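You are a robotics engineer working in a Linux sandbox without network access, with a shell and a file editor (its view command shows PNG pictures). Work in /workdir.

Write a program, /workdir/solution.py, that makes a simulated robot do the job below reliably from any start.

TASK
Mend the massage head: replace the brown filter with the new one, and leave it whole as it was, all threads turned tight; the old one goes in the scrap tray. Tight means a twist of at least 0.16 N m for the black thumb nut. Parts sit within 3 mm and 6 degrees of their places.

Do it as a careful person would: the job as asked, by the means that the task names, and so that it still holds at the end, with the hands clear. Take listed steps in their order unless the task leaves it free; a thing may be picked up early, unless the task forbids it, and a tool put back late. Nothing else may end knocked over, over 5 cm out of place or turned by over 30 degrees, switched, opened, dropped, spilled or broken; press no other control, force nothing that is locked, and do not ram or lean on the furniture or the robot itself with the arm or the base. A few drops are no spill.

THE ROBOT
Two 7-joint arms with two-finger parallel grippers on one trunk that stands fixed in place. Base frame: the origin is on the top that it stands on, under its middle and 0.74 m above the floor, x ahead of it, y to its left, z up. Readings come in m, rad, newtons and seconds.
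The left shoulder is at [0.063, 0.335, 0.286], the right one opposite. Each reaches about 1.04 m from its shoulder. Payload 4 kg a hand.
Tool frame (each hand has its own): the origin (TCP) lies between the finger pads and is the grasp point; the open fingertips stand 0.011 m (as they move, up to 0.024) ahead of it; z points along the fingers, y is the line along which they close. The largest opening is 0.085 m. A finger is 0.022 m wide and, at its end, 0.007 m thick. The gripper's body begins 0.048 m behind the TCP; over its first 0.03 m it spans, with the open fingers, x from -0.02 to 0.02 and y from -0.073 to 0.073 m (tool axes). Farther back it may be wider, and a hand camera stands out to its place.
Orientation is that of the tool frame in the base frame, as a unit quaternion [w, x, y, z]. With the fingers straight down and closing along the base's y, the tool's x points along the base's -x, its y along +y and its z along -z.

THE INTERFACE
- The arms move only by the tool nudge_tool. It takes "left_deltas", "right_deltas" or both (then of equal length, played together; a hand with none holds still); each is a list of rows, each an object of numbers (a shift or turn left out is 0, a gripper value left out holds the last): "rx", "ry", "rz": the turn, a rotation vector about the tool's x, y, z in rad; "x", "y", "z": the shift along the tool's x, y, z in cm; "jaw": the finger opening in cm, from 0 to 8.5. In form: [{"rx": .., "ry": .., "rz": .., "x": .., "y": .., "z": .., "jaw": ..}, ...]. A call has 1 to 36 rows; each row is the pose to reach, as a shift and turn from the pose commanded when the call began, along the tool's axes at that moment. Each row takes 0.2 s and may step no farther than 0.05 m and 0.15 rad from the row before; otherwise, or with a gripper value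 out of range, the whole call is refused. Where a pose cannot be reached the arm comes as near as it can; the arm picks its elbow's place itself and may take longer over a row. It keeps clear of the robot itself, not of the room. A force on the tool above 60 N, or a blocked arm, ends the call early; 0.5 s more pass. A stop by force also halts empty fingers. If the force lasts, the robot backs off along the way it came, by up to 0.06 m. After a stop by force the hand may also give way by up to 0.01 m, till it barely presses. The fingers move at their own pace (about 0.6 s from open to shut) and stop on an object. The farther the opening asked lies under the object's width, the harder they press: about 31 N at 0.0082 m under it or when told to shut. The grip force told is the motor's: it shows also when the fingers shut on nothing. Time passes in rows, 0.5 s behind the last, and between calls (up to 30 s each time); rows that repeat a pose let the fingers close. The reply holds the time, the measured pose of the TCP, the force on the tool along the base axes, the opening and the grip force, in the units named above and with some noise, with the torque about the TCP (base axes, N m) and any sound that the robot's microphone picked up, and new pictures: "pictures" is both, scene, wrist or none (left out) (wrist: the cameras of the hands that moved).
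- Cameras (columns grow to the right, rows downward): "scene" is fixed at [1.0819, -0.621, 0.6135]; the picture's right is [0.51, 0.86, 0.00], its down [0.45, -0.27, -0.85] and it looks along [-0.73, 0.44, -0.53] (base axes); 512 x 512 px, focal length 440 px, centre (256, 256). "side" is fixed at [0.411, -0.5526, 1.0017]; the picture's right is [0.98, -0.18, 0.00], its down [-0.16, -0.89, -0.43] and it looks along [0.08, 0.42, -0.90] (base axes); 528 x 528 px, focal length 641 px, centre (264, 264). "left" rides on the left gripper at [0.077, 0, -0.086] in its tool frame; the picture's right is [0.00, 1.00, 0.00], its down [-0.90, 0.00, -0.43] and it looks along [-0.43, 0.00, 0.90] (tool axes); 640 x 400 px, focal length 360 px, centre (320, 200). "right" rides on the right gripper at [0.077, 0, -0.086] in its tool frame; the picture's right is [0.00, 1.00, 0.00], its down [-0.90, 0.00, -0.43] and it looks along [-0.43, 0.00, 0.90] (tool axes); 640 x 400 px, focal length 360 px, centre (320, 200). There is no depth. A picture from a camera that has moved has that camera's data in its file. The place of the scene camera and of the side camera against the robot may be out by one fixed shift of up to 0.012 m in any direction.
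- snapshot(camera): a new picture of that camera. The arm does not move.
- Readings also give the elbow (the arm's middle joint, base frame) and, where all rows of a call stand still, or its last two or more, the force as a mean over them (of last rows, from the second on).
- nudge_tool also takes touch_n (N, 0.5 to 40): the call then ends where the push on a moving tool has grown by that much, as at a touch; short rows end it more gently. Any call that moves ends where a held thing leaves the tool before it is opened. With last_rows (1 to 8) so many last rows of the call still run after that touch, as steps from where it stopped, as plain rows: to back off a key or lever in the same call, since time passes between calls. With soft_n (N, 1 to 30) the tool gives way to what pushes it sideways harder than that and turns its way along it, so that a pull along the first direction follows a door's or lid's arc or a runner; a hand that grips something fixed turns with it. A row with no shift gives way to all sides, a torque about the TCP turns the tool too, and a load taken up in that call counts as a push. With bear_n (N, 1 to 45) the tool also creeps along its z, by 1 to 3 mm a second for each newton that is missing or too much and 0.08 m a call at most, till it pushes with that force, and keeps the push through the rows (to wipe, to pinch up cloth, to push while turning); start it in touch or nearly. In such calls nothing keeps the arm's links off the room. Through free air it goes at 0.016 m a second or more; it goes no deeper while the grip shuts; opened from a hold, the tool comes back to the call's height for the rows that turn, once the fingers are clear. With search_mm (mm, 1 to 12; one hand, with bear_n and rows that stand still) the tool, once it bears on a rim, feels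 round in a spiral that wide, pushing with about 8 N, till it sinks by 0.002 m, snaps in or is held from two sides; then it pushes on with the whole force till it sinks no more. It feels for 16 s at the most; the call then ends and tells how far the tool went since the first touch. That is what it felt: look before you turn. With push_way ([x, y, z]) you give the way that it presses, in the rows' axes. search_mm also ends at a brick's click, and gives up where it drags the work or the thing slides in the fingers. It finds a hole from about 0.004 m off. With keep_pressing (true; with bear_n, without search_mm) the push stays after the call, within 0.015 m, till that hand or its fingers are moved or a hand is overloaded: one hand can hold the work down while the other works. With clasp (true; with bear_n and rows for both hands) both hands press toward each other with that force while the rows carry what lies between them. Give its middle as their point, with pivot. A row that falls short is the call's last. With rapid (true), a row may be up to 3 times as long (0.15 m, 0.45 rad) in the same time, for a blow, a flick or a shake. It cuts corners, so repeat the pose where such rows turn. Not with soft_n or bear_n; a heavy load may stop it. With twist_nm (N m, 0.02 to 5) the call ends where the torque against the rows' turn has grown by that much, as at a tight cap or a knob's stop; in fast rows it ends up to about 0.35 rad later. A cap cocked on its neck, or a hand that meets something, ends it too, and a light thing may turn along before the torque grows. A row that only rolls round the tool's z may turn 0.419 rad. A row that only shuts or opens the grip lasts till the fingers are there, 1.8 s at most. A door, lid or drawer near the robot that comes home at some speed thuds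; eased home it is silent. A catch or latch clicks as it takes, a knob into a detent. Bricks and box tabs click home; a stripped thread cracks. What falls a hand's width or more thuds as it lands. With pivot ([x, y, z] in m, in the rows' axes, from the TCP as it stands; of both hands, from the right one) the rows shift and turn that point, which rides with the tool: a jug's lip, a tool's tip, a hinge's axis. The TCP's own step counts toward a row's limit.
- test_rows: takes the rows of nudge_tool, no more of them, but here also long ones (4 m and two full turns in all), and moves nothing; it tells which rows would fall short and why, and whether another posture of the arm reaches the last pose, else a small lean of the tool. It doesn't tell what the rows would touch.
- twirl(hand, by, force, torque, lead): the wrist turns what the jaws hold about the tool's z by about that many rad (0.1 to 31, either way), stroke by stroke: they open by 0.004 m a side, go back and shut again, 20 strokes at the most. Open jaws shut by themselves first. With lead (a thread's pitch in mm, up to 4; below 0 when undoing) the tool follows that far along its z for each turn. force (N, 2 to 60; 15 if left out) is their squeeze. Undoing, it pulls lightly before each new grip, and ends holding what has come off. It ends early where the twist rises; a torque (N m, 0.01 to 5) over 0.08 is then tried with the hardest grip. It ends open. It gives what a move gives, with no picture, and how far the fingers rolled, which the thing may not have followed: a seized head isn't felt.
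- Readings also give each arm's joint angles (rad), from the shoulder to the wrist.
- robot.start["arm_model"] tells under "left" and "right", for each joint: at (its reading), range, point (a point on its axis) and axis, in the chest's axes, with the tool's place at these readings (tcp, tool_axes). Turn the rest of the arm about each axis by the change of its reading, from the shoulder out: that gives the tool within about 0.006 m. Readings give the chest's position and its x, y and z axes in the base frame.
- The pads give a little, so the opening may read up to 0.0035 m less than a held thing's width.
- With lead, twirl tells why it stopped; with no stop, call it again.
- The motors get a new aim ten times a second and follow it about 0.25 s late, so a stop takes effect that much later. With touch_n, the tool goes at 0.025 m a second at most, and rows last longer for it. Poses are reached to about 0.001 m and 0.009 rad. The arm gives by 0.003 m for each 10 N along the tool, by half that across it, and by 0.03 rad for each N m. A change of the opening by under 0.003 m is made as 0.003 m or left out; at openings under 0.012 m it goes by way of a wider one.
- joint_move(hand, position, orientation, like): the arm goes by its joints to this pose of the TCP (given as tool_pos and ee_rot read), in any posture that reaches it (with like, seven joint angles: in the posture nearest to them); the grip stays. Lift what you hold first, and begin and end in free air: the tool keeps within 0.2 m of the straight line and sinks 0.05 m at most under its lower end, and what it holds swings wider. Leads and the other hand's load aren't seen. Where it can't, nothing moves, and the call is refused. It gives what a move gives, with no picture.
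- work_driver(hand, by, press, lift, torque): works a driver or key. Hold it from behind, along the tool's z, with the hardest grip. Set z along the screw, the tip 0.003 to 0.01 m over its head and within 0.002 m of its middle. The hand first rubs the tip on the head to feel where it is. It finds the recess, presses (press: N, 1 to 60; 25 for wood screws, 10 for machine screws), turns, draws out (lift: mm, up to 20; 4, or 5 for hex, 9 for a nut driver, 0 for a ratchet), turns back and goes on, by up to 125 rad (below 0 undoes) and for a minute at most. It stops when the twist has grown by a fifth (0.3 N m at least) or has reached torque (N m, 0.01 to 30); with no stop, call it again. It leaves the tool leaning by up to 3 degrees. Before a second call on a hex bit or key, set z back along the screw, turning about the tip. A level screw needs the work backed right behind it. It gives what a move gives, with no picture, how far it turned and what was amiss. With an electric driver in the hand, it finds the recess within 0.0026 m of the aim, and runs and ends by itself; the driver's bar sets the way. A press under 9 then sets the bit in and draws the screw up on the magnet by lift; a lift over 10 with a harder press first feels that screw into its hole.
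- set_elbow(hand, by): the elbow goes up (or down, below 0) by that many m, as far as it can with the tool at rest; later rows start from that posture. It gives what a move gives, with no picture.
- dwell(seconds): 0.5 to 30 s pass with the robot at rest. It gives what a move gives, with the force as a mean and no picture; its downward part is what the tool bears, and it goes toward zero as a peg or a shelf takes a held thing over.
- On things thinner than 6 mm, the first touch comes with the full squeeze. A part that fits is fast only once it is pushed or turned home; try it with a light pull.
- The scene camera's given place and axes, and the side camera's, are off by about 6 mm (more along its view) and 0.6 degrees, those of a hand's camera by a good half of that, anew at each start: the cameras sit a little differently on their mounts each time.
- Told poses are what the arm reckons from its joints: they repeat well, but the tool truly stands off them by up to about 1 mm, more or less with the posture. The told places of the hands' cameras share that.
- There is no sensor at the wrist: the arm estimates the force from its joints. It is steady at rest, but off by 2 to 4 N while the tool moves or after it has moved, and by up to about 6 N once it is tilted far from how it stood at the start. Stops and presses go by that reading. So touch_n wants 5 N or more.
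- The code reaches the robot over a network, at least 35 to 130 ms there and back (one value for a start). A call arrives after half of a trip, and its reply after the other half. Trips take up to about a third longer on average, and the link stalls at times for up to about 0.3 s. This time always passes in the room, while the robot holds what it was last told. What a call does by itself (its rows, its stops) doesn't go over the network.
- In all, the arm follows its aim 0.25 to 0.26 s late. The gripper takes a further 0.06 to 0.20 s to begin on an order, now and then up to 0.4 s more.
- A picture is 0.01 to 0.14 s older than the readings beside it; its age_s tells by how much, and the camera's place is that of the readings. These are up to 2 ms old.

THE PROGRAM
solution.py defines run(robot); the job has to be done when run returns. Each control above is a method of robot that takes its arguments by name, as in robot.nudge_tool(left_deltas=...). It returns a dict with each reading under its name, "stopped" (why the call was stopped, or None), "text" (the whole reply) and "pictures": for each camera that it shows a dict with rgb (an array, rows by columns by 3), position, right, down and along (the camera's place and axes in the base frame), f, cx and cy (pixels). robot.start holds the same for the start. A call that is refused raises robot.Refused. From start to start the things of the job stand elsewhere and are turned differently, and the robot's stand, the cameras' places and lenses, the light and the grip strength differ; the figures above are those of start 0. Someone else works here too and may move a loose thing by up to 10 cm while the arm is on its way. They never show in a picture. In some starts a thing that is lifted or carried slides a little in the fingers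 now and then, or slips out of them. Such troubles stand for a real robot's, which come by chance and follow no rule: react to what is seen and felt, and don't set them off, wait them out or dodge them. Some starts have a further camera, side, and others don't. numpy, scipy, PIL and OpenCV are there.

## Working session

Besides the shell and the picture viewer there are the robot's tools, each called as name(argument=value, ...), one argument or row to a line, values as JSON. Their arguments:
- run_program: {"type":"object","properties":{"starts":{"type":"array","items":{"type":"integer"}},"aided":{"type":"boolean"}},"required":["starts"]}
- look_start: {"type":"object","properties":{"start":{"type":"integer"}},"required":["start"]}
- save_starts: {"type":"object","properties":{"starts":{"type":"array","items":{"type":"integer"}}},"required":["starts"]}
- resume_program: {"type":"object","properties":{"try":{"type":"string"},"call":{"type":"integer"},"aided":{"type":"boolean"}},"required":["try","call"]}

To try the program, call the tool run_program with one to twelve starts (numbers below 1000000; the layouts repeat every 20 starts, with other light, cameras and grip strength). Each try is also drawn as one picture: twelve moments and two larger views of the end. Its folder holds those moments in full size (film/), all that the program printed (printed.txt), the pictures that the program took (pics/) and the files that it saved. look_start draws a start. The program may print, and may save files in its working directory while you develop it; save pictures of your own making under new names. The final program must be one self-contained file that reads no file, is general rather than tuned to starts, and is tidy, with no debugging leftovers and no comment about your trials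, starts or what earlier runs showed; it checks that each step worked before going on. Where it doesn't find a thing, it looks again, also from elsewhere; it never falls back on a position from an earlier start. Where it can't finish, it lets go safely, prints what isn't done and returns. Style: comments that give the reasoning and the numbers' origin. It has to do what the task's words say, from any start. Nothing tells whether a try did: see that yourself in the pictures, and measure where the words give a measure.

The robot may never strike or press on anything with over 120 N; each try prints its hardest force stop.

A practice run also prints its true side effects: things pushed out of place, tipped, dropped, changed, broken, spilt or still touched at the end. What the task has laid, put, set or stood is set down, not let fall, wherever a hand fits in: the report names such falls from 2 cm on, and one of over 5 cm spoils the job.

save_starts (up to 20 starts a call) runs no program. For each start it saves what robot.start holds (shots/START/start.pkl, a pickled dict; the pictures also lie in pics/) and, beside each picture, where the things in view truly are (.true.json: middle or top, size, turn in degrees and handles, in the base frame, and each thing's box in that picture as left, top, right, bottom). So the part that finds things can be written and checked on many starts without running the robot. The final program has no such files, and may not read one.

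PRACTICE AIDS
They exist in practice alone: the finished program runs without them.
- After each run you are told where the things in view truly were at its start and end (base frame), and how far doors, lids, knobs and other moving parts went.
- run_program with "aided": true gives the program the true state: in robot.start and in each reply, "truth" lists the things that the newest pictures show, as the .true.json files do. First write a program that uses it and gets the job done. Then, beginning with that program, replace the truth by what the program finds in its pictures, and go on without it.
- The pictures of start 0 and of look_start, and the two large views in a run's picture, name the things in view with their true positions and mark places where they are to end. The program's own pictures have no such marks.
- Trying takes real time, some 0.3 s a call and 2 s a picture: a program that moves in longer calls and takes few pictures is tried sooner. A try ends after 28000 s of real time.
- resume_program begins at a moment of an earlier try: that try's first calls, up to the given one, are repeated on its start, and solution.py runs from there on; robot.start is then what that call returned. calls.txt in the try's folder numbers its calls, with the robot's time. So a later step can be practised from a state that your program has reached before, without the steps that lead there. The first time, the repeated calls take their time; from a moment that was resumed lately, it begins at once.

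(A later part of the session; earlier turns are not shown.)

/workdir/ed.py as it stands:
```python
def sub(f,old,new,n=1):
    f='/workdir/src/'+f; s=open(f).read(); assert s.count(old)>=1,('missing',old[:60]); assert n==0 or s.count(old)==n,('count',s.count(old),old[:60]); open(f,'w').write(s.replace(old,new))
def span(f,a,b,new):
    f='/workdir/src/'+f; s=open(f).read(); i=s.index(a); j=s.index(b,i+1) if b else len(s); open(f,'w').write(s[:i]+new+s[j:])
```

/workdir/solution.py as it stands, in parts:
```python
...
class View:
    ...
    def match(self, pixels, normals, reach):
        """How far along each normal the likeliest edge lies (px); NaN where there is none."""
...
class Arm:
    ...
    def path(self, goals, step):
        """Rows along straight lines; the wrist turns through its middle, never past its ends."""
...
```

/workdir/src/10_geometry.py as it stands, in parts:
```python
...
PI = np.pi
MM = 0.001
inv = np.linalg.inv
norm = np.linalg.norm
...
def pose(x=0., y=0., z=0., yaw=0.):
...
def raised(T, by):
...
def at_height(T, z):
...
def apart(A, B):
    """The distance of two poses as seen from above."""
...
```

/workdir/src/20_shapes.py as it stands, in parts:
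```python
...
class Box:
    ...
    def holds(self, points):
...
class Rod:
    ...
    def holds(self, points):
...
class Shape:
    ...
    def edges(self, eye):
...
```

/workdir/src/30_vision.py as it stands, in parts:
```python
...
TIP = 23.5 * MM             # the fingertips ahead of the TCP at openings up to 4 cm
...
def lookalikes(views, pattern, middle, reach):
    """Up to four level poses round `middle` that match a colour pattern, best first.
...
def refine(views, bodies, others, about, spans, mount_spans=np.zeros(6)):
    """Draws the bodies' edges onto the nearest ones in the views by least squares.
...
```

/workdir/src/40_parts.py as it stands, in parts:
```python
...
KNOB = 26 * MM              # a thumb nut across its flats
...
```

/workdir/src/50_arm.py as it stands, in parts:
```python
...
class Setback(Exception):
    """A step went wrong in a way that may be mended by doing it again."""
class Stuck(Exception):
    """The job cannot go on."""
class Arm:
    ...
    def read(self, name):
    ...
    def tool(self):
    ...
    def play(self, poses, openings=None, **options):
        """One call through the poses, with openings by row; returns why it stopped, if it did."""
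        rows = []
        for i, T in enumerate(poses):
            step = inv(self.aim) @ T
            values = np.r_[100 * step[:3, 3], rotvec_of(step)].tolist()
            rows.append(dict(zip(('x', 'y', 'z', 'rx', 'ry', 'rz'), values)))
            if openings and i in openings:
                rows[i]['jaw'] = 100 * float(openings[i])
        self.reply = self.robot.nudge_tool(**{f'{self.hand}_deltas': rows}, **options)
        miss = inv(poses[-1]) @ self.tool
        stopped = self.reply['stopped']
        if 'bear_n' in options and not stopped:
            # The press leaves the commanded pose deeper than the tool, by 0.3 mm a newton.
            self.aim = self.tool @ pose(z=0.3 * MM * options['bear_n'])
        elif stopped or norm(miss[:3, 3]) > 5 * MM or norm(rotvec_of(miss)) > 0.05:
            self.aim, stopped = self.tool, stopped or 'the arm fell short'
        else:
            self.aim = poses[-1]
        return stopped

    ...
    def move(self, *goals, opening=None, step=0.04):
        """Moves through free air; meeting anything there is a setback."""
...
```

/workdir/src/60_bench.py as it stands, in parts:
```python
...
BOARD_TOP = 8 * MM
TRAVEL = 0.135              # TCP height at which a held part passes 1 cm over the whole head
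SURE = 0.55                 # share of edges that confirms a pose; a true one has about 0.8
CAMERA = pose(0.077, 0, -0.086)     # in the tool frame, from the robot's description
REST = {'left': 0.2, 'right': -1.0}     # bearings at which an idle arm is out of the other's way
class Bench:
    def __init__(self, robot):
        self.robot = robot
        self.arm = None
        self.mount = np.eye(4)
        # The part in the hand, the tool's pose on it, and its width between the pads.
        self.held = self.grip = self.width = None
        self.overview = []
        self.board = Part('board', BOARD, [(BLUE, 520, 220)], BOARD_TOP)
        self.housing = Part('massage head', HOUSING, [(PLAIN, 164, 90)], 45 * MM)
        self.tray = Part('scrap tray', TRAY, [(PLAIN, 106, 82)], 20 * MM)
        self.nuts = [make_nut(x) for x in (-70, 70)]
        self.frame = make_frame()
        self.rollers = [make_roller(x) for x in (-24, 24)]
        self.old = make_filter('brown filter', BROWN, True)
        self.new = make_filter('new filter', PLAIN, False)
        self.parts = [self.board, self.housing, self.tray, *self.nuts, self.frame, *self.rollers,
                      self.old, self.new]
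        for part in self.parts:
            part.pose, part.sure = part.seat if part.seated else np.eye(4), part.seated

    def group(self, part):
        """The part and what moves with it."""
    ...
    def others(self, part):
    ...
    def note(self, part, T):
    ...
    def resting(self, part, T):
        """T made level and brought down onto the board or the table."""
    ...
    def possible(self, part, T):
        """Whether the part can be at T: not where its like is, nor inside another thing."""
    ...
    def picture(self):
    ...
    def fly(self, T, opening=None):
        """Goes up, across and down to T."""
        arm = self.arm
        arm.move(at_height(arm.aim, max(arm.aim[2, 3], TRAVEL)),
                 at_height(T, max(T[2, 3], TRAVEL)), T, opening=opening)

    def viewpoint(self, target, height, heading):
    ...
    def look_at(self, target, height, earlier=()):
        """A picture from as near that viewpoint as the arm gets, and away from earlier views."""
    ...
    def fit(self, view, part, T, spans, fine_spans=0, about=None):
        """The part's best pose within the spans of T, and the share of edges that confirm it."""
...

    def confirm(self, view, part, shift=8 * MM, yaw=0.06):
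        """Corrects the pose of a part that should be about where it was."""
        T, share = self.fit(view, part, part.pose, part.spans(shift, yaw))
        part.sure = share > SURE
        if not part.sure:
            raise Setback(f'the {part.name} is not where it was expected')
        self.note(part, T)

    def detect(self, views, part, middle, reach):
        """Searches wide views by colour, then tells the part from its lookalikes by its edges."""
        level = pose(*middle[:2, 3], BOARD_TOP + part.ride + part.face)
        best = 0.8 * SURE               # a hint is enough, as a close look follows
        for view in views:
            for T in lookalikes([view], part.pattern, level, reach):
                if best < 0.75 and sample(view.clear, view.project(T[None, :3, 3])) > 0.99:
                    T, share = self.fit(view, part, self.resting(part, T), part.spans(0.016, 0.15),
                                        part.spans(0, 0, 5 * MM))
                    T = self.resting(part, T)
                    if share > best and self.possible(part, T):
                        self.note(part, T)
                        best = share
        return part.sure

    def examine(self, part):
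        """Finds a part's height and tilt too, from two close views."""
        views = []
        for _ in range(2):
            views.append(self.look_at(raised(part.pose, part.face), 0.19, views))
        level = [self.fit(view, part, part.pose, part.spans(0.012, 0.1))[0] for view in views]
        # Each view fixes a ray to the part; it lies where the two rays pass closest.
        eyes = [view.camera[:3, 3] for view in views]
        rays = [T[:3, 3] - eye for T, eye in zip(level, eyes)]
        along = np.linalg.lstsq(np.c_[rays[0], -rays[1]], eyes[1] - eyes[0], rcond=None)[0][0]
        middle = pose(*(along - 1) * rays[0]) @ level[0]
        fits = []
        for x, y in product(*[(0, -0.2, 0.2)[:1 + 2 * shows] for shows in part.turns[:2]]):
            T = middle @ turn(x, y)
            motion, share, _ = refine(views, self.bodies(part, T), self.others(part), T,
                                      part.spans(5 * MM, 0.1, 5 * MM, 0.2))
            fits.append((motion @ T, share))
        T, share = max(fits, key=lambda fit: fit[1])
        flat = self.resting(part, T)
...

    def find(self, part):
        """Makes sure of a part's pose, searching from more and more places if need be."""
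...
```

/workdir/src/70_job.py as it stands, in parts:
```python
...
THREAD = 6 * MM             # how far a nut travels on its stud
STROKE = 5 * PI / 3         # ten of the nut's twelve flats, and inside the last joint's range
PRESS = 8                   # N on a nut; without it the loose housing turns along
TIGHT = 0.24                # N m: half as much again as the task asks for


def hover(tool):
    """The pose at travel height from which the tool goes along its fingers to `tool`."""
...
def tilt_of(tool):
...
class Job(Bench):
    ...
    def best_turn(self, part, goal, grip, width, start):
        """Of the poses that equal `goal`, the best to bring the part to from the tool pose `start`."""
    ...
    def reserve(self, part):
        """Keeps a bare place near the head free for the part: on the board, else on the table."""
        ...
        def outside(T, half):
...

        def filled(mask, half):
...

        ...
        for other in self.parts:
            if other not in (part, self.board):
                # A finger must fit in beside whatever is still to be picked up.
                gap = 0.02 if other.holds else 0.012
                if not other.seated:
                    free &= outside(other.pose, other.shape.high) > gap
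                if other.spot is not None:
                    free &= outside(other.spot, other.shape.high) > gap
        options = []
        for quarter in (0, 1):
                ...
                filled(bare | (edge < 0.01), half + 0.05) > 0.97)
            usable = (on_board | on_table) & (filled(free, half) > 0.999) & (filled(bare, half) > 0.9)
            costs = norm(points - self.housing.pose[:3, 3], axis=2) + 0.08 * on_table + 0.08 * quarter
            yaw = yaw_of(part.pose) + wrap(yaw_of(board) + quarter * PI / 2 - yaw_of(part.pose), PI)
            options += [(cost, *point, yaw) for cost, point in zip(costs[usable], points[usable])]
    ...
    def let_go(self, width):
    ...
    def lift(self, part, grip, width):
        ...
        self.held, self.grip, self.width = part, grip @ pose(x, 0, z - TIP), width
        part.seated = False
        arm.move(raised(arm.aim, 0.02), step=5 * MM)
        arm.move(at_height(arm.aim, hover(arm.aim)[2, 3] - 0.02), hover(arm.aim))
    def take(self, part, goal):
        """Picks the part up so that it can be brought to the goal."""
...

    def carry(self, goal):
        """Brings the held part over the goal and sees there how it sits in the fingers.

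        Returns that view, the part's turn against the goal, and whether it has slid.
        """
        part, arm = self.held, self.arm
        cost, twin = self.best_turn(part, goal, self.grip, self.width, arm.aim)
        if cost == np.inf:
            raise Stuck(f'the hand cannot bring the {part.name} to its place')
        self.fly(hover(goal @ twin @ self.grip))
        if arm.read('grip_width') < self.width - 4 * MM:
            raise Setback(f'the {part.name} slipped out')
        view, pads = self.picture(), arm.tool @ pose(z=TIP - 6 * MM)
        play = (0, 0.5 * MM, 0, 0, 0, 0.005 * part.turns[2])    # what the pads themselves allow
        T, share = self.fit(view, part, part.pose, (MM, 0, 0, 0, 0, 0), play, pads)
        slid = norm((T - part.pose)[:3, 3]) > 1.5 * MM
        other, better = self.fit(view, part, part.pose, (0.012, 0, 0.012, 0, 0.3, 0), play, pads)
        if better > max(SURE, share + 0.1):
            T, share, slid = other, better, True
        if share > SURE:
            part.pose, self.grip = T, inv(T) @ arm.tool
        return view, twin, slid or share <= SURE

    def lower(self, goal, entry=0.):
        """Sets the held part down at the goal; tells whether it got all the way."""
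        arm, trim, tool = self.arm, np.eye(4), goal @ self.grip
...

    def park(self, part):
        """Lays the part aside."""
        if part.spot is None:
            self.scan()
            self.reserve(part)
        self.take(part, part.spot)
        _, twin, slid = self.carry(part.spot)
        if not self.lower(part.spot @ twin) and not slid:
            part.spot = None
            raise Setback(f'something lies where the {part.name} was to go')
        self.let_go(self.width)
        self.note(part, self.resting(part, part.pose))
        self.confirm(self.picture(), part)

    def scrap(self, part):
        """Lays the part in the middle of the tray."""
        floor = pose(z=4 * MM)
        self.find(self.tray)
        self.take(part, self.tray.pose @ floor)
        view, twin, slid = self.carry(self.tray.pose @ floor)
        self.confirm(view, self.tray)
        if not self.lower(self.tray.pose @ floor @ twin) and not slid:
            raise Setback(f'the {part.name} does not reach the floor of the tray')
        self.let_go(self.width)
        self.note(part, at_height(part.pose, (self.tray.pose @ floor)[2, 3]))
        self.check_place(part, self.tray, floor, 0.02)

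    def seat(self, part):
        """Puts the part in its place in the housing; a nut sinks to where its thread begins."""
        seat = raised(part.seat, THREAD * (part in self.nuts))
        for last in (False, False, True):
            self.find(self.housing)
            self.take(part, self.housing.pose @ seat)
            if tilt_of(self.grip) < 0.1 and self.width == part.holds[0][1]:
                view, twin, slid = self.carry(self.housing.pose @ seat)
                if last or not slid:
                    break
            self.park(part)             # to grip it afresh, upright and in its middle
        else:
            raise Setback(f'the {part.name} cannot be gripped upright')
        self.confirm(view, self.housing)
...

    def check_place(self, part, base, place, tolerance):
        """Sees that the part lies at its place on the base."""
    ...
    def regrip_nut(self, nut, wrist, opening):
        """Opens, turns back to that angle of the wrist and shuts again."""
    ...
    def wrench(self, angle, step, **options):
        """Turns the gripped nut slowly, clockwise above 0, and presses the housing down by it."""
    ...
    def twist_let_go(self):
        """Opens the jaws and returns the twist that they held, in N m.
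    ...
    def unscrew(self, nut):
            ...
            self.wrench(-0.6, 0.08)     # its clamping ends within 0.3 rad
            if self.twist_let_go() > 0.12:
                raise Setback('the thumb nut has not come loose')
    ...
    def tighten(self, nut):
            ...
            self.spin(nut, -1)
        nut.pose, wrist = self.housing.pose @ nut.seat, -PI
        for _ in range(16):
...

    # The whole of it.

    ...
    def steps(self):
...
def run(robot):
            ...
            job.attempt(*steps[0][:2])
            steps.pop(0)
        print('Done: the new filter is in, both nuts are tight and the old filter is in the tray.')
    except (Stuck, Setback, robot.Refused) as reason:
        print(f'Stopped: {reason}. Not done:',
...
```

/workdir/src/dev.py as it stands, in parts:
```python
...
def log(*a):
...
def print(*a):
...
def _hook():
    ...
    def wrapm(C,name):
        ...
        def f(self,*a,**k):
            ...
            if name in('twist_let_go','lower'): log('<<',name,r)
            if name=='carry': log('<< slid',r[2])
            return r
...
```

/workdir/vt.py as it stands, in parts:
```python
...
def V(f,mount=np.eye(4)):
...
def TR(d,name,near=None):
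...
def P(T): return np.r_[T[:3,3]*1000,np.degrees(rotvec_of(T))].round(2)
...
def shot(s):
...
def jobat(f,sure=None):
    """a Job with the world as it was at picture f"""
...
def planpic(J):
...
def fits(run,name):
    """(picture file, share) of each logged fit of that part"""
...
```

View /workdir/tmp/a.png

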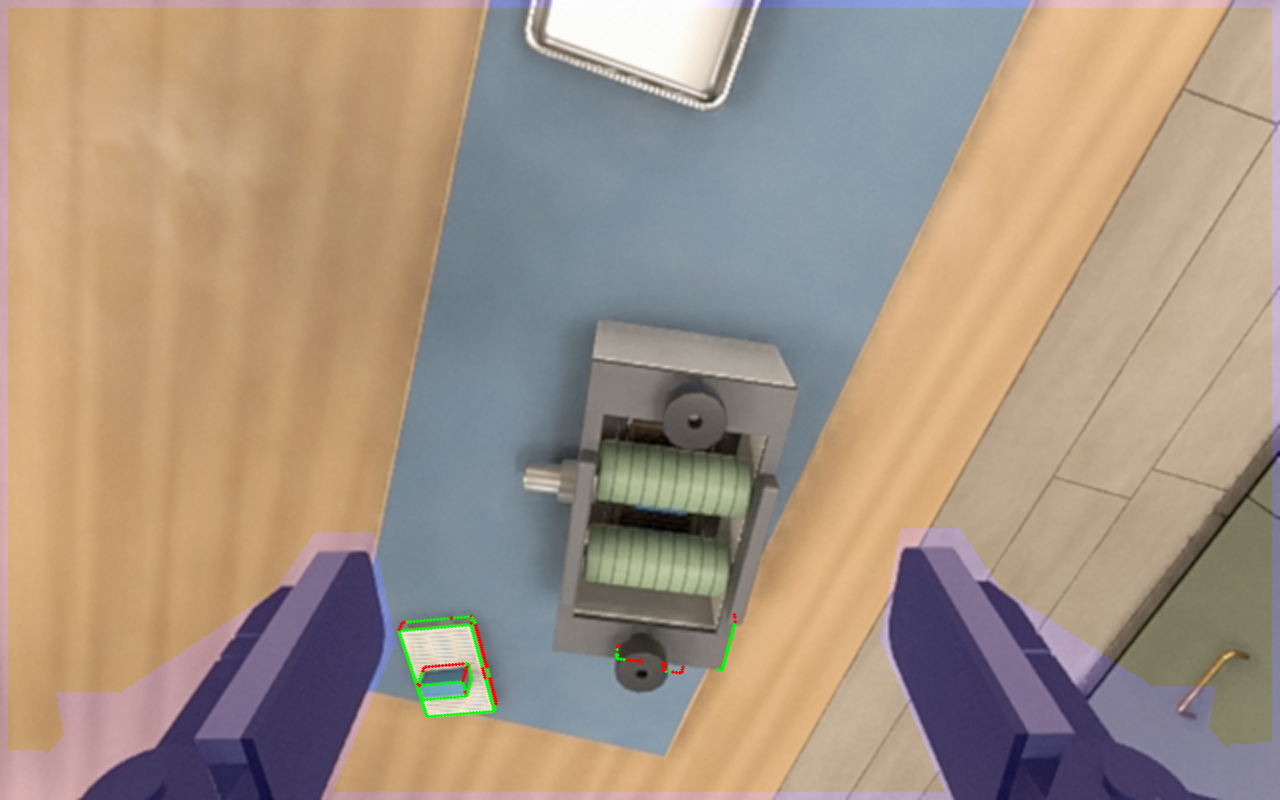

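```bash
cd /workdir && cat > tmp/e.py <<'EOF'
from ed import *
span('60_bench.py','    def confirm(','    def examine(','''    def confirm(self, view, part, shift=8 * MM, yaw=0.06):
        """Corrects the pose of a part that should be about where it was."""
        T, share = self.fit(view, part, part.pose, part.spans(shift, yaw))
        # Edges still match after a slide along them, so a fair match must have no better rival.
        for spans in ((0.05, MM), (MM, 0.05)) if SURE < share < CERTAIN else ():
            rival, more = self.fit(view, part, T, (*spans, 0, 0, 0, 0), part.spans(MM, 0.03))
            if more > share + 0.05 and apart(rival, T) > 4 * MM and self.possible(part, rival):
                share = 0
        part.sure = share > SURE
        if not part.sure:
            raise Setback(f'the {part.name} is not where it was expected')
        self.note(part, T)
        # What sits in the housing has play, so its own edges have the last word.
        rest = self.others(part) + [member.body for member in self.group(part)[1:]]
        self.note(part, refine([view], [part.body], rest, T, part.spans(0.3 * MM, 0.004))[0] @ T)

    def detect(self, views, part, middle, reach):
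        """Searches wide views by colour, then tells the part from its lookalikes by its edges."""
        level = pose(*middle[:2, 3], BOARD_TOP + part.ride + part.face)
        best = 0.8 * SURE               # a hint is enough, as a close look follows
        for view in views:
            for T in lookalikes([view], part.pattern, level, reach):
                if best < CERTAIN and self.in_sight(view, part, self.resting(part, T)):
                    T, share = self.fit(view, part, self.resting(part, T), part.spans(0.016, 0.15),
                                        part.spans(0, 0, 5 * MM))
                    flat = self.resting(part, T)
                    if (share > best and abs(flat[2, 3] - T[2, 3]) < 0.015
                            and self.in_sight(view, part, flat) and self.possible(part, flat)):
                        self.note(part, flat)
                        best = share
        return part.sure

    def in_sight(self, view, part, T):
        """Whether enough of the part would show to judge by; a free one shows 40 to 80 %."""
        points, _ = view.edges([(part.shape, T)], self.others(part))
        return len(points) > 0.3 * len(part.shape.creases)

''')
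sub('60_bench.py','''SURE = 0.55                 # share of edges that confirms a pose; a true one has about 0.8
''','''SURE, CERTAIN = 0.55, 0.78  # shares of matching edges: the least for a true pose, the most for a false
''')
sub('60_bench.py','''        self.held = self.grip = self.width = None
''','''        self.held = self.grip = self.width = None
        self.slid = False               # whether that part may have shifted in the fingers
''')
sub('50_arm.py','''            # The press leaves the commanded pose deeper than the tool, by 0.3 mm a newton.
            self.aim = self.tool @ pose(z=0.3 * MM * options['bear_n'])
''','''            # The press leaves the commanded pose deeper than the tool, by 0.4 mm a newton.
            end = self.tool if 'search_mm' in options else poses[-1]
            self.aim = at_height(end, self.tool[2, 3] - 0.4 * MM * options['bear_n'])
''')
sub('70_job.py','''        part.seated = False
        arm.move(raised''','''        part.seated = self.slid = False
        arm.move(raised''')
span('70_job.py','    def carry(','    def lower(','''    def carry(self, goal):
        """Brings the held part over the goal and sees there how it sits in the fingers.

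        Returns that view and the part's turn against the goal.
        """
        part, arm = self.held, self.arm
        cost, twin = self.best_turn(part, goal, self.grip, self.width, arm.aim)
        if cost == np.inf:
            raise Stuck(f'the hand cannot bring the {part.name} to its place')
        self.fly(hover(goal @ twin @ self.grip))
        if arm.read('grip_width') < self.width - 4 * MM:
            raise Setback(f'the {part.name} slipped out')
        view, pads = self.picture(), arm.tool @ pose(z=TIP - 6 * MM)
        play = (0, 0.5 * MM, 0, 0, 0, 0.005 * part.turns[2])    # what the pads themselves allow
        T, share = self.fit(view, part, part.pose, (MM, 0, 0, 0, 0, 0), play, pads)
        self.slid |= norm((T - part.pose)[:3, 3]) > 2 * MM or share <= SURE
        # It can slide and swing between the pads; so free a fit gains 0.1 even if it has not.
        other, more = self.fit(view, part, part.pose, (0.03, 0, 0.01, 0, 0.3, 0), play, pads)
        if more > max(SURE, share + 0.15):
            T, share, self.slid = other, more, True
        if share > SURE:
            part.pose, self.grip = T, inv(T) @ arm.tool
        return view, twin

''')
span('70_job.py','    def park(','    def check_place(','''    def park(self, part):
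        """Lays the part aside."""
        if part.spot is None:
            self.reserve(part)
        self.take(part, part.spot)
        _, twin = self.carry(part.spot)
        if not self.lower(part.spot @ twin) and not self.slid:
            self.reserve(part)
            raise Setback(f'something lies where the {part.name} was to go')
        self.let_go(self.width)
        self.note(part, self.resting(part, part.pose))
        self.confirm(self.picture(), part)

    def scrap(self, part):
        """Lays the part in the middle of the tray."""
        floor = pose(z=4 * MM)
        self.find(self.tray)
        self.take(part, self.tray.pose @ floor)
        view, twin = self.carry(self.tray.pose @ floor)
        self.confirm(view, self.tray)
        if not self.lower(self.tray.pose @ floor @ twin) and not self.slid:
            raise Setback(f'the {part.name} does not reach the floor of the tray')
        self.let_go(self.width)
        self.note(part, at_height(part.pose, (self.tray.pose @ floor)[2, 3]))
        self.check_place(part, self.tray, floor, 0.02)

    def seat(self, part):
        """Puts the part in its place in the housing; a nut sinks to where its thread begins."""
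        seat = raised(part.seat, THREAD * (part in self.nuts))
        for last in (False, False, True):
            self.find(self.housing)
            self.take(part, self.housing.pose @ seat)
            if tilt_of(self.grip) < 0.1 and self.width == part.holds[0][1] and not self.slid:
                view, twin = self.carry(self.housing.pose @ seat)
                if last or not self.slid:
                    break
            self.park(part)             # to grip it afresh, upright and in its middle
        else:
            raise Setback(f'the {part.name} cannot be gripped upright')
        self.confirm(view, self.housing)
        if not self.lower(self.housing.pose @ seat @ twin, part.entry):
            self.slid = True
            raise Setback(f'the {part.name} does not go in')
        self.let_go(self.width)
        self.note(part, self.housing.pose @ seat @ twin)
        self.check_place(part, self.housing, seat, 3 * MM)
        part.seated = True

''')
sub('70_job.py','''            if other not in (part, self.board):
                # A finger must fit in beside whatever is still to be picked up.
                gap = 0.02 if other.holds else 0.012
                if not other.seated:
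                    free &= outside(other.pose, other.shape.high) > gap
                if other.spot is not None:
                    free &= outside(other.spot, other.shape.high) > gap
''','''            gap = 0.02 if other.holds else 0.012    # a finger must fit in beside a loose part
            if not other.seated and other not in (part, self.board):
                free &= outside(other.pose, other.shape.high) > gap
            if other.spot is not None:
                free &= outside(other.spot, other.shape.high) > gap
''')
sub('70_job.py','''            usable = (on_board | on_table) & (filled(free, half) > 0.999) & (filled(bare, half) > 0.9)
''','''            usable = (on_board | on_table) & (filled(free, half) > 0.999) & (
                filled(bare, half + 0.01) > 0.93)
''')
span('70_job.py','        nut.pose, wrist = self.housing.pose @ nut.seat, -PI','    # The whole of it.','''        nut.pose, wrist, twists = self.housing.pose @ nut.seat, -PI, [0]
        while min(twists[-2:]) < TIGHT:             # twice in a row, so that it is no fluke
            if len(twists) > 24:
                raise Setback('the thumb nut does not get tight')
            wrist = wrist if wrist > (-1 if twists[-1] < SNUG else -2.4) else 1.7
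            self.regrip_nut(nut, wrist, 0)
            # A stop by twist comes late and lets the arm relax, so it only finds the seat.
            # From there each 0.1 rad adds about 0.05 N m.
            if twists[-1] >= SNUG or self.wrench(wrist + 1.7, 0.1, twist_nm=0.2):
                self.wrench(0.1, 0.04)
            wrist = self.arm.wrist(self.arm.tool)
            twists.append(self.twist_let_go())
        self.let_go(KNOB)
        # Seen aslant, a nut that stood 3 mm too high would seem 2 mm off its stud.
        self.check_place(nut, self.housing, nut.seat, 2 * MM)

''')
sub('70_job.py','''PRESS = 8                   # N on a nut; without it the loose housing turns along
TIGHT = 0.24                # N m: half as much again as the task asks for
''','''PRESS = 10                  # N on a nut; without it the loose housing turns along
SNUG = 0.1                  # N m: twice what a freely running nut reads at most
TIGHT = 0.22                # N m: what the task asks for, and the error of a reading on top
''')
sub('70_job.py','if self.twist_let_go() > 0.12:','if self.twist_let_go() > SNUG:')
sub('60_bench.py','''        """Goes up, across and down to T."""
        arm = self.arm
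        arm.move(at_height(arm.aim, max(arm.aim[2, 3], TRAVEL)),
                 at_height(T, max(T[2, 3], TRAVEL)), T, opening=opening)
''','''        """Goes up, across and down to T; with a part so slowly that it would land upright."""
        arm = self.arm
        arm.move(at_height(arm.aim, max(arm.aim[2, 3], TRAVEL)), at_height(T, max(T[2, 3], TRAVEL)),
                 T, opening=opening, step=0.02 if self.held else 0.04)
''')
sub('70_job.py','''            steps.pop(0)
''','''            steps.pop(0)
        job.look_at(job.housing.pose, 0.35)
''')
sub('dev.py',"log('<< slid',r[2])","log('<< slid',self.slid)")
EOF
./py tmp/e.py; cat > tmp/t.py <<'EOF'
from vt import *
for r in sys.argv[1:]:
    J=jobat(f'runs/{r}/c020.pkl'); J.tray.sure=False; J.new.sure=False
    st=shot(int(r[9:])%20)
    for p,n in((J.tray,'tray'),(J.new,'new')):
        print(J.detect(J.overview,p,J.board.pose,.4),P(p.pose),P(TR(st,n)))
    for p in (J.frame,*J.rollers,*J.nuts,J.new,J.old): J.reserve(p)
    Image.fromarray(planpic(J)).save(f'tmp/p{r}.png')
    if r[:3]=='016':
      out=[]
      for f in sorted({f for f,s in fits(r,'massage head') if 19<int(f[-7:-4])}):
        J=jobat(f); v=V(f,J.mount)
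        if J.held: J.held.pose=v.tool@inv(J.grip)
        T,s=J.fit(v,J.housing,J.housing.pose,J.housing.spans(.008,.06)); J.confirm(v,J.housing); t=TR(v.d,'massage')
        out.append(np.r_[P(T)-P(t),P(J.housing.pose)-P(t)][[0,1,5,6,7,11]])
      print(np.mean(out,0),np.std(out,0),np.abs(out).max(0))
EOF
(./py tmp/t.py 016_start45 015_start2 > tmp/da.txt & ./py tmp/t.py 016_start40 015_start4 > tmp/db.txt; wait); cat tmp/da.txt tmp/db.txt; ./py mont.py tmp/a.png 4 0.8 tmp/p0*.png
```

```text
True [213.8   81.94   8.     0.     0.    93.29] [212.  84.   8.   0.   0.  93.]
True [ 304.53 -279.34    8.      0.      0.     16.6 ] [ 306. -278.    8.    0.    0.   16.]
[-0.2091  0.04   -0.0959 -0.2123 -0.0482 -0.1427] [0.3043 0.2524 0.3798 0.2434 0.2726 0.3665] [0.83 0.51 0.75 0.78 0.65 0.62]
True [ 607.78 -168.73    8.      0.      0.     -2.22] [ 606. -169.    8.    0.    0.   -2.]
True [ 143.09 -168.38    0.      0.      0.     12.09] [ 145. -168.    0.    0.    0.   12.]
True [ 628.63 -160.29    8.      0.      0.     -0.84] [ 631. -162.    8.    0.    0.   -1.]
True [ 223.68 -152.68    8.      0.      0.     23.47] [ 224. -153.    8.    0.    0.   23.]
[-0.31   0.516 -0.141 -0.436  0.549 -0.14 ] [0.1267 0.3595 0.3337 0.2485 0.4011 0.3428] [0.46 1.48 0.63 0.98 1.6  0.63]
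True [196.12  87.86   8.     0.     0.    89.97] [195.  90.   8.   0.   0.  90.]
True [ 170.88 -338.13    8.      0.      0.     90.47] [ 172. -337.    8.    0.    0.   90.]
```

View /workdir/tmp/a.png

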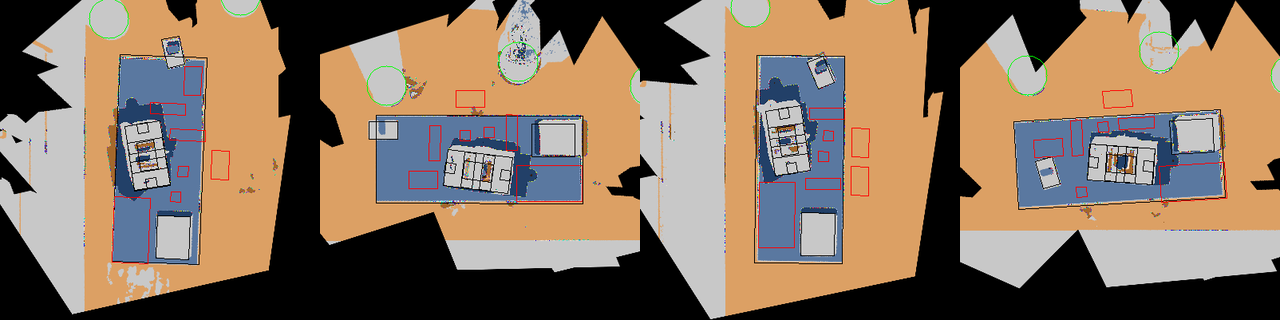

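```bash
cd /workdir && cat > tmp/e.py <<'EOF'
from ed import *
span('60_bench.py','        # What sits in the housing has play, so its own','\n    def detect(','')
EOF
./py tmp/e.py; cat src/[1-7]0_*.py src/dev.py > solution.py; ./py -c "import solution"; 
cat > rep.py <<'EOF'
"""dev: short report of a run from its log"""
import sys,re,os
for d in sys.argv[1:]:
    ls=open(d+'/log.txt').read().split('\n'); out=[];n=0;tw=[];step=''
    for l in ls:
        m=re.match(r'(\d+) ',l)
        if m: n=int(m[1])
        if l.startswith(('>> tighten','>> unscrew')): tw.append('|')
        if l.startswith('<< twist'): tw.append('%.2f'%float(l.split()[-1]))
        if l.startswith(('>> take',)): step=l[8:]
        if l.startswith('PRINT') and 'Done:' not in l: out.append(f'{n}:{l[6:90]}')
        if 'slid True' in l: out.append(f'{n}:slid {step}')
        if '<< lower False' in l: out.append(f'{n}:lowerFalse {step}')
        if re.match(r'\d+ [\d.]+ nudge 3 \d+ \d+ p',l): out.append(f'{n}:search {step}')
        if m and 'J [' in l:
            ex=l.split(']')[-1].strip() if l.rstrip().endswith(']') else l[l.index('J ['):].split(']',1)[1].strip()
            if ex and 'by as much as was asked' not in ex and 'torque grew' not in ex: out.append(f'{n}:{ex[:110]}')
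        if l.startswith(('REFUSED','Traceback')): out.append(f'{n}:{l[:150]}')
    print(os.path.basename(d),' '.join(tw)); [print('   ',o) for o in out]
EOF
./py rep.py runs/016*
```

```text
016_start40 | 0.05 | 0.03
    79:slid thumb nut
    205:Trying again: the roller is not where it was expected.
    214:Traceback (most recent call last):
016_start45 | 0.02 | 0.01 | 0.03 0.28 | 0.00 0.16 0.40
    123:slid roller
    176:slid roller
    194:slid roller
    228:slid roller
```

run_program(
  starts=[42,44,47,58],
  aided=true,
)

```text
start 42: the program ran to its end; ended at 830 s after 350 calls; force stops 0; side effects: none; picture: runs/017_start42/film.png
truly, at the start (base frame, m): massage head middle [0.4, -0.221, 0.043], turned 9.0 degrees; new filter middle [0.145, -0.168, 0.018], turned 12.0 degrees; green roller middle [0.378, -0.237, 0.055], turned 9.0 degrees; green roller middle [0.426, -0.23, 0.055], turned 9.0 degrees; grey sealing frame middle [0.402, -0.234, 0.069], turned 9.0 degrees; black thumb nut middle [0.333, -0.245, 0.075], turned 9.0 degrees; black thumb nut middle [0.471, -0.223, 0.075], turned 9.0 degrees; brown filter middle [0.402, -0.234, 0.027], turned 9.0 degrees; scrap tray top [0.606, -0.169, 0.012], turned -2.0 degrees; scrap tray middle [0.606, -0.169, 0.019], turned -2.0 degrees; service board middle [0.414, -0.207, 0.004], turned -2.0 degrees; service leaflet middle [0.526, 0.271, 0.133], turned 2.0 degrees
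truly, at the end (base frame, m): massage head middle [0.398, -0.22, 0.043], turned 8.0 degrees; new filter middle [0.4, -0.232, 0.027], turned 8.0 degrees; green roller middle [0.377, -0.236, 0.054], turned 7.0 degrees; green roller middle [0.424, -0.23, 0.054], turned 8.0 degrees; grey sealing frame middle [0.4, -0.234, 0.069], turned 7.0 degrees; black thumb nut middle [0.331, -0.242, 0.075], turned 149.0 degrees; black thumb nut middle [0.47, -0.224, 0.075], turned 105.0 degrees; brown filter middle [0.606, -0.168, 0.023], turned -2.0 degrees; scrap tray top [0.606, -0.169, 0.012], turned -2.0 degrees; service board middle [0.415, -0.207, 0.004], turned -2.0 degrees; scrap tray middle [0.606, -0.169, 0.019], turned -2.0 degrees; service leaflet middle [0.526, 0.271, 0.133], turned 2.0 degrees
Done: the new filter is in, both nuts are tight and the old filter is in the tray.

start 44: the program ran to its end; ended at 181 s after 53 calls; force stops 0; side effects: none; picture: runs/017_start44/film.png
truly, at the start (base frame, m): massage head middle [0.261, -0.1, 0.043], turned 83.0 degrees; new filter middle [0.172, -0.337, 0.019], turned 90.0 degrees; green roller middle [0.271, -0.125, 0.055], turned 83.0 degrees; green roller middle [0.277, -0.077, 0.055], turned 83.0 degrees; grey sealing frame middle [0.274, -0.101, 0.069], turned 83.0 degrees; black thumb nut middle [0.265, -0.171, 0.075], turned 83.0 degrees; black thumb nut middle [0.283, -0.032, 0.075], turned 83.0 degrees; brown filter middle [0.274, -0.101, 0.027], turned 83.0 degrees; scrap tray top [0.195, 0.09, 0.012], turned 90.0 degrees; service board middle [0.24, -0.1, 0.004], turned 90.0 degrees; scrap tray middle [0.195, 0.09, 0.019], turned 90.0 degrees
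truly, at the end (base frame, m): massage head middle [0.261, -0.1, 0.043], turned 83.0 degrees; new filter middle [0.172, -0.337, 0.019], turned 90.0 degrees; green roller middle [0.271, -0.124, 0.054], turned 83.0 degrees; green roller middle [0.277, -0.077, 0.054], turned 83.0 degrees; grey sealing frame middle [0.274, -0.101, 0.069], turned 83.0 degrees; black thumb nut middle [0.265, -0.171, 0.081], turned -119.0 degrees; black thumb nut middle [0.283, -0.032, 0.075], turned 83.0 degrees; brown filter middle [0.274, -0.101, 0.027], turned 83.0 degrees; scrap tray top [0.195, 0.09, 0.012], turned 90.0 degrees; service board middle [0.24, -0.1, 0.004], turned 90.0 degrees; scrap tray middle [0.195, 0.09, 0.019], turned 90.0 degrees
Trying again: the thumb nut is still on its thread.
Stopped: row 3 steps farther than a row can; nothing moved. Not done: unscrew a thumb nut, unscrew a thumb nut, take off the frame, take out a roller, take out a roller, scrap the brown filter, put in the new filter, put back a roller, put back a roller, put back the frame, put on a thumb nut, tighten a thumb nut, put on a thumb nut, tighten a thumb nut

start 47: the program ran to its end; ended at 181 s after 53 calls; force stops 0; side effects: none; picture: runs/017_start47/film.png
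truly, at the start (base frame, m): massage head middle [0.277, -0.158, 0.043], turned 85.0 degrees; new filter middle [0.272, -0.345, 0.019], turned 17.0 degrees; green roller middle [0.288, -0.183, 0.055], turned 85.0 degrees; green roller middle [0.292, -0.136, 0.055], turned 85.0 degrees; grey sealing frame middle [0.29, -0.16, 0.069], turned 85.0 degrees; black thumb nut middle [0.284, -0.229, 0.075], turned 85.0 degrees; black thumb nut middle [0.296, -0.09, 0.075], turned 85.0 degrees; brown filter middle [0.29, -0.16, 0.027], turned 85.0 degrees; scrap tray top [0.224, 0.076, 0.012], turned 87.0 degrees; scrap tray middle [0.224, 0.076, 0.019], turned 87.0 degrees; service board middle [0.259, -0.116, 0.004], turned 87.0 degrees
truly, at the end (base frame, m): massage head middle [0.277, -0.159, 0.043], turned 85.0 degrees; new filter middle [0.272, -0.345, 0.019], turned 17.0 degrees; green roller middle [0.288, -0.183, 0.054], turned 85.0 degrees; green roller middle [0.292, -0.135, 0.054], turned 85.0 degrees; grey sealing frame middle [0.29, -0.16, 0.069], turned 85.0 degrees; black thumb nut middle [0.284, -0.23, 0.081], turned -116.0 degrees; black thumb nut middle [0.296, -0.09, 0.075], turned 85.0 degrees; brown filter middle [0.29, -0.16, 0.027], turned 85.0 degrees; scrap tray top [0.224, 0.076, 0.012], turned 87.0 degrees; service board middle [0.259, -0.116, 0.004], turned 87.0 degrees; scrap tray middle [0.224, 0.076, 0.019], turned 87.0 degrees
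Trying again: the thumb nut is still on its thread.
Stopped: row 3 steps farther than a row can; nothing moved. Not done: unscrew a thumb nut, unscrew a thumb nut, take off the frame, take out a roller, take out a roller, scrap the brown filter, put in the new filter, put back a roller, put back a roller, put back the frame, put on a thumb nut, tighten a thumb nut, put on a thumb nut, tighten a thumb nut

start 58: the program ran to its end; ended at 68 s after 26 calls; force stops 0; side effects: none; picture: runs/017_start58/film.png
truly, at the start (base frame, m): massage head middle [0.581, -0.212, 0.043], turned -6.0 degrees; new filter middle [0.337, -0.155, 0.019], turned -24.0 degrees; green roller middle [0.555, -0.223, 0.055], turned -6.0 degrees; green roller middle [0.603, -0.227, 0.055], turned -6.0 degrees; grey sealing frame middle [0.579, -0.225, 0.069], turned -6.0 degrees; black thumb nut middle [0.51, -0.218, 0.075], turned -6.0 degrees; black thumb nut middle [0.649, -0.232, 0.075], turned -6.0 degrees; brown filter middle [0.579, -0.225, 0.027], turned -6.0 degrees; scrap tray top [0.757, -0.163, 0.012], turned -1.0 degrees; service leaflet middle [0.491, 0.285, 0.133], turned 0.0 degrees; service board middle [0.566, -0.204, 0.004], turned -1.0 degrees
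truly, at the end (base frame, m): massage head middle [0.582, -0.211, 0.043], turned -6.0 degrees; new filter middle [0.337, -0.155, 0.019], turned -24.0 degrees; green roller middle [0.557, -0.221, 0.054], turned -7.0 degrees; green roller middle [0.604, -0.226, 0.054], turned -6.0 degrees; grey sealing frame middle [0.58, -0.224, 0.069], turned -6.0 degrees; black thumb nut middle [0.511, -0.216, 0.075], turned -6.0 degrees; black thumb nut middle [0.65, -0.231, 0.075], turned 61.0 degrees; brown filter middle [0.58, -0.224, 0.027], turned -5.0 degrees; scrap tray top [0.757, -0.163, 0.012], turned -1.0 degrees; service board middle [0.566, -0.204, 0.004], turned -1.0 degrees; scrap tray middle [0.757, -0.163, 0.019], turned -1.0 degrees; service leaflet middle [0.491, 0.285, 0.133], turned 0.0 degrees
Stopped: row 3 steps farther than a row can; nothing moved. Not done: unscrew a thumb nut, unscrew a thumb nut, take off the frame, take out a roller, take out a roller, scrap the brown filter, put in the new filter, put back a roller, put back a roller, put back the frame, put on a thumb nut, tighten a thumb nut, put on a thumb nut, tighten a thumb nut
```

```bash
cd /workdir; cat > ll <<'EOF'
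#!/bin/sh
# log lines of calls a..b with forces
grep -v "^      T \|snap" $1/log.txt | awk -v a=$2 -v b=$3 '/^[0-9]+ /{n=$1} n>=a&&n<=b' | sed -E 's/ J \[[^]]*,([^],]*)\]/ j7\1/; s/ +/ /g; s/\[ /[/g; s/ \]/]/g; s/\. / /g; s/ cpu.*//; s/nudge //; s/,//g; s/the force on the tool changed by as much.*/touch/' | cut -c1-${4:-170}
EOF
chmod +x ll; ./py rep.py runs/017*; ./ll runs/017_start44 41 60; ./ll runs/017_start47 41 47; ./ll runs/017_start58 20 30; for r in 016_start45 016_start40 017_start42; do ./ll runs/$r 42 44; ./ll runs/$r 75 77; done
```

```text
017_start42 | 0.04 | 0.05 | 0.04 0.03 0.31 0.28 | 0.00 0.03 0.01 0.05 0.00 0.37 0.42
    160:slid new filter
    248:search thumb nut
    248:the right tool went since the first touch: [-0.002, 0.002, -0.0009] stopped in row 3 (right hand): it sank and
017_start44 | 0.02 | 0.03
    43:Trying again: the thumb nut is still on its thread.
    52:REFUSED nudge_tool row 3 steps farther than a row can; nothing moved
    52:Stopped: row 3 steps farther than a row can; nothing moved. Not done: unscrew a thum
017_start47 | 0.02 | 0.06
    43:Trying again: the thumb nut is still on its thread.
    52:REFUSED nudge_tool row 3 steps farther than a row can; nothing moved
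    52:Stopped: row 3 steps farther than a row can; nothing moved. Not done: unscrew a thum
017_start58 | 0.02
    25:REFUSED nudge_tool row 3 steps farther than a row can; nothing moved
    25:Stopped: row 3 steps farther than a row can; nothing moved. Not done: unscrew a thum
41 161.3 12 p [0.265 -0.1706 0.0984] F [0.4 0.3 -1.3] Mz -0.24 w 0.0267 40.9 j7 0.04
42 162.5 3 p [0.265 -0.1703 0.1033] F [-1.4 1.5 -4.1] Mz -0.27 w 0.0267 40.6 j7 0.04
43 163.7 3 p [0.2649 -0.1703 0.0985] F [-0.9 1.0 -1.2] Mz 0.02 w 0.0267 41.1 j7 0.04
PRINT Trying again: the thumb nut is still on its thread.
44 164.7 1 p [0.2649 -0.1703 0.0985] F [-1.2 1.1 -1.0] Mz 0.01 w 0.0383 0.0 j7 0.04
45 166.1 4 p [0.2653 -0.1706 0.1332] F [0.0 -1.5 -3.2] Mz -0.15 w 0.0383 0.0 j7 0.04
>> unscrew thumb nut
46 170.9 21 p [0.2651 -0.1703 0.1334] F [0.4 -0.4 -0.1] Mz -0.09 w 0.0383 0.0 j7 2.26
 FIT massage head [274 -100.7 8 82.6 0.] 0.81 moved [0.2 0 0 -0.2 0.]
48 173.0 3 p [0.2651 -0.1702 0.1333] F [0.3 -0.4 -0.2] Mz -0.09 w 0.0383 0.0 j7 2.26
49 175.4 9 6 p [0.2644 -0.1696 0.0983] F [0.2 0.9 -1.2] Mz -0.21 w 0.0383 0.1 j7 2.23
50 176.7 1 p [0.2652 -0.1704 0.0987] F [0.5 0.4 -2.5] Mz -0.29 w 0.0264 40.9 j7 2.24
51 179.1 9 10 p [0.2655 -0.1708 0.0984] F [0.8 3.4 11.3] Mz -0.14 w 0.0264 41.0 j7 1.72
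>> twist_let_go
52 180.7 1 p [0.2653 -0.1707 0.0985] F [0.7 -0.1 -0.6] Mz -0.17 w 0.038 0.1 j7 1.72
<< twist_let_go 0.03
REFUSED nudge_tool row 3 steps farther than a row can; nothing moved
PRINT Stopped: row 3 steps farther than a row can; nothing moved Not done: unscrew a thumb nut unscrew a thumb nut take off the frame take out a roller take out a roller 
cpu 14.498905063 wall 347.65212893486023
41 162.4 12 p [0.2844 -0.2298 0.0988] F [0.7 0.4 -0.8] Mz -0.09 w 0.0262 41.8 j7 0.11
42 163.5 3 p [0.284 -0.2295 0.1025] F [0.1 0.5 -1.5] Mz -0.25 w 0.0262 41.5 j7 0.11
43 164.7 3 p [0.2837 -0.2298 0.0981] F [-0.4 1.3 0.6] Mz -0.07 w 0.0262 42.1 j7 0.11
PRINT Trying again: the thumb nut is still on its thread.
44 165.7 1 p [0.2837 -0.2298 0.098] F [-0.4 1.2 0.2] Mz -0.07 w 0.0381 0.0 j7 0.11
45 167.0 4 p [0.2837 -0.2298 0.1327] F [-1.1 0.6 -0.7] Mz -0.25 w 0.0381 0.0 j7 0.1
>> unscrew thumb nut
46 171.8 21 p [0.2836 -0.2296 0.1325] F [-0.4 0.2 -1.4] Mz -0.09 w 0.0381 0.0 j7 2.4
 FIT massage head [289.8 -159.7 8 85.1 0.] 0.81 moved [-0.1 -0.1 0 -0.1 0.]
21 60.5 3 p [0.6485 -0.2329 0.1353] F [-1.6 0.7 -2.1] Mz -0.22 w 0.0377 0.1 j7 -2.32
22 63.3 11 6 p [0.6487 -0.2332 0.094] F [-2.2 -0.1 -2.0] Mz -0.2 w 0.0377 0.0 j7 -2.3
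23 64.5 1 p [0.6486 -0.2331 0.0943] F [-2.9 0.4 -0.5] Mz -0.18 w 0.0264 44.2 j7 -2.3
24 66.8 9 10 p [0.6499 -0.2329 0.0893] F [-2.7 0.4 9.3] Mz -0.07 w 0.0269 43.5 j7 -1.78
>> twist_let_go
25 68.2 1 p [0.6499 -0.233 0.0892] F [-1.3 -0.4 -1.1] Mz -0.05 w 0.0379 0.0 j7 -1.78
<< twist_let_go 0.020000000000000004
REFUSED nudge_tool row 3 steps farther than a row can; nothing moved
PRINT Stopped: row 3 steps farther than a row can; nothing moved Not done: unscrew a thumb nut unscrew a thumb nut take off the frame take out a roller take out a roller 
cpu 12.921528522000001 wall 97.82726335525513
42 160.4 3 p [0.2784 -0.1647 0.104] F [-0.4 0.6 -1.0] Mz 0.03 w 0.0269 35.3 j7 0.04
43 162.0 4 p [0.2788 -0.165 0.1246] F [0.1 -0.2 -0.6] Mz 0.02 w 0.0269 35.8 j7 0.04
44 163.1 2 p [0.2786 -0.1646 0.1541] F [-0.5 1.4 -0.7] Mz 0.04 w 0.0269 35.4 j7 0.04
>> park thumb nut
>> take thumb nut
>> carry
75 277.0 3 p [0.2884 -0.0254 0.1042] F [0.7 1.1 -0.1] Mz 0.04 w 0.0269 35.5 j7 0.07
76 278.3 4 p [0.2888 -0.0255 0.1243] F [-1.5 0.9 -0.9] Mz -0.13 w 0.0269 35.8 j7 0.07
77 279.3 2 p [0.2884 -0.0249 0.154] F [-0.5 0.8 -0.9] Mz -0.04 w 0.0269 36.5 j7 0.05
>> park thumb nut
>> take thumb nut
>> carry
42 155.8 3 p [0.3249 -0.2453 0.1047] F [-1.9 1.0 -2.2] Mz -0.21 w 0.0264 39.7 j7 -0.3
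43 157.2 4 p [0.3249 -0.2451 0.1248] F [-2.0 0.9 -0.9] Mz -0.25 w 0.0264 39.2 j7 -0.24
44 158.1 2 p [0.325 -0.245 0.1554] F [-0.5 1.6 -0.7] Mz -0.35 w 0.0264 39.5 j7 -0.17
>> park thumb nut
>> take thumb nut
>> carry
75 273.3 3 p [0.4626 -0.2254 0.1043] F [-0.6 0.6 -2.1] Mz -0.11 w 0.0261 39.8 j7 -0.11
76 274.7 4 p [0.4626 -0.2256 0.125] F [-1.0 0.2 -3.1] Mz -0.19 w 0.0261 39.6 j7 -0.1
77 275.7 2 p [0.463 -0.2253 0.1549] F [-1.0 0.0 -3.0] Mz -0.15 w 0.0261 39.6 j7 -0.09
>> park thumb nut
>> take thumb nut
>> carry
42 152.4 3 p [0.3331 -0.244 0.1061] F [-0.2 1.3 -1.8] Mz -0.27 w 0.0267 34.4 j7 -0.11
43 153.7 4 p [0.3335 -0.2441 0.1263] F [-1.3 0.7 -1.9] Mz -0.08 w 0.0267 35.0 j7 -0.09
44 154.7 2 p [0.333 -0.2441 0.1563] F [0.3 1.5 -0.6] Mz -0.07 w 0.0267 34.1 j7 -0.06
>> park thumb nut
>> take thumb nut
>> carry
75 269.8 3 p [0.4705 -0.2225 0.1043] F [0.4 0.9 -1.3] Mz -0.25 w 0.0265 35.0 j7 -0.08
76 271.2 4 p [0.4708 -0.2223 0.1251] F [-2.3 0.9 0.0] Mz -0.26 w 0.0265 34.6 j7 -0.07
77 272.1 2 p [0.4713 -0.2222 0.1548] F [-1.6 0.5 -1.3] Mz -0.21 w 0.0265 34.5 j7 -0.07
>> park thumb nut
>> take thumb nut
>> carry
```

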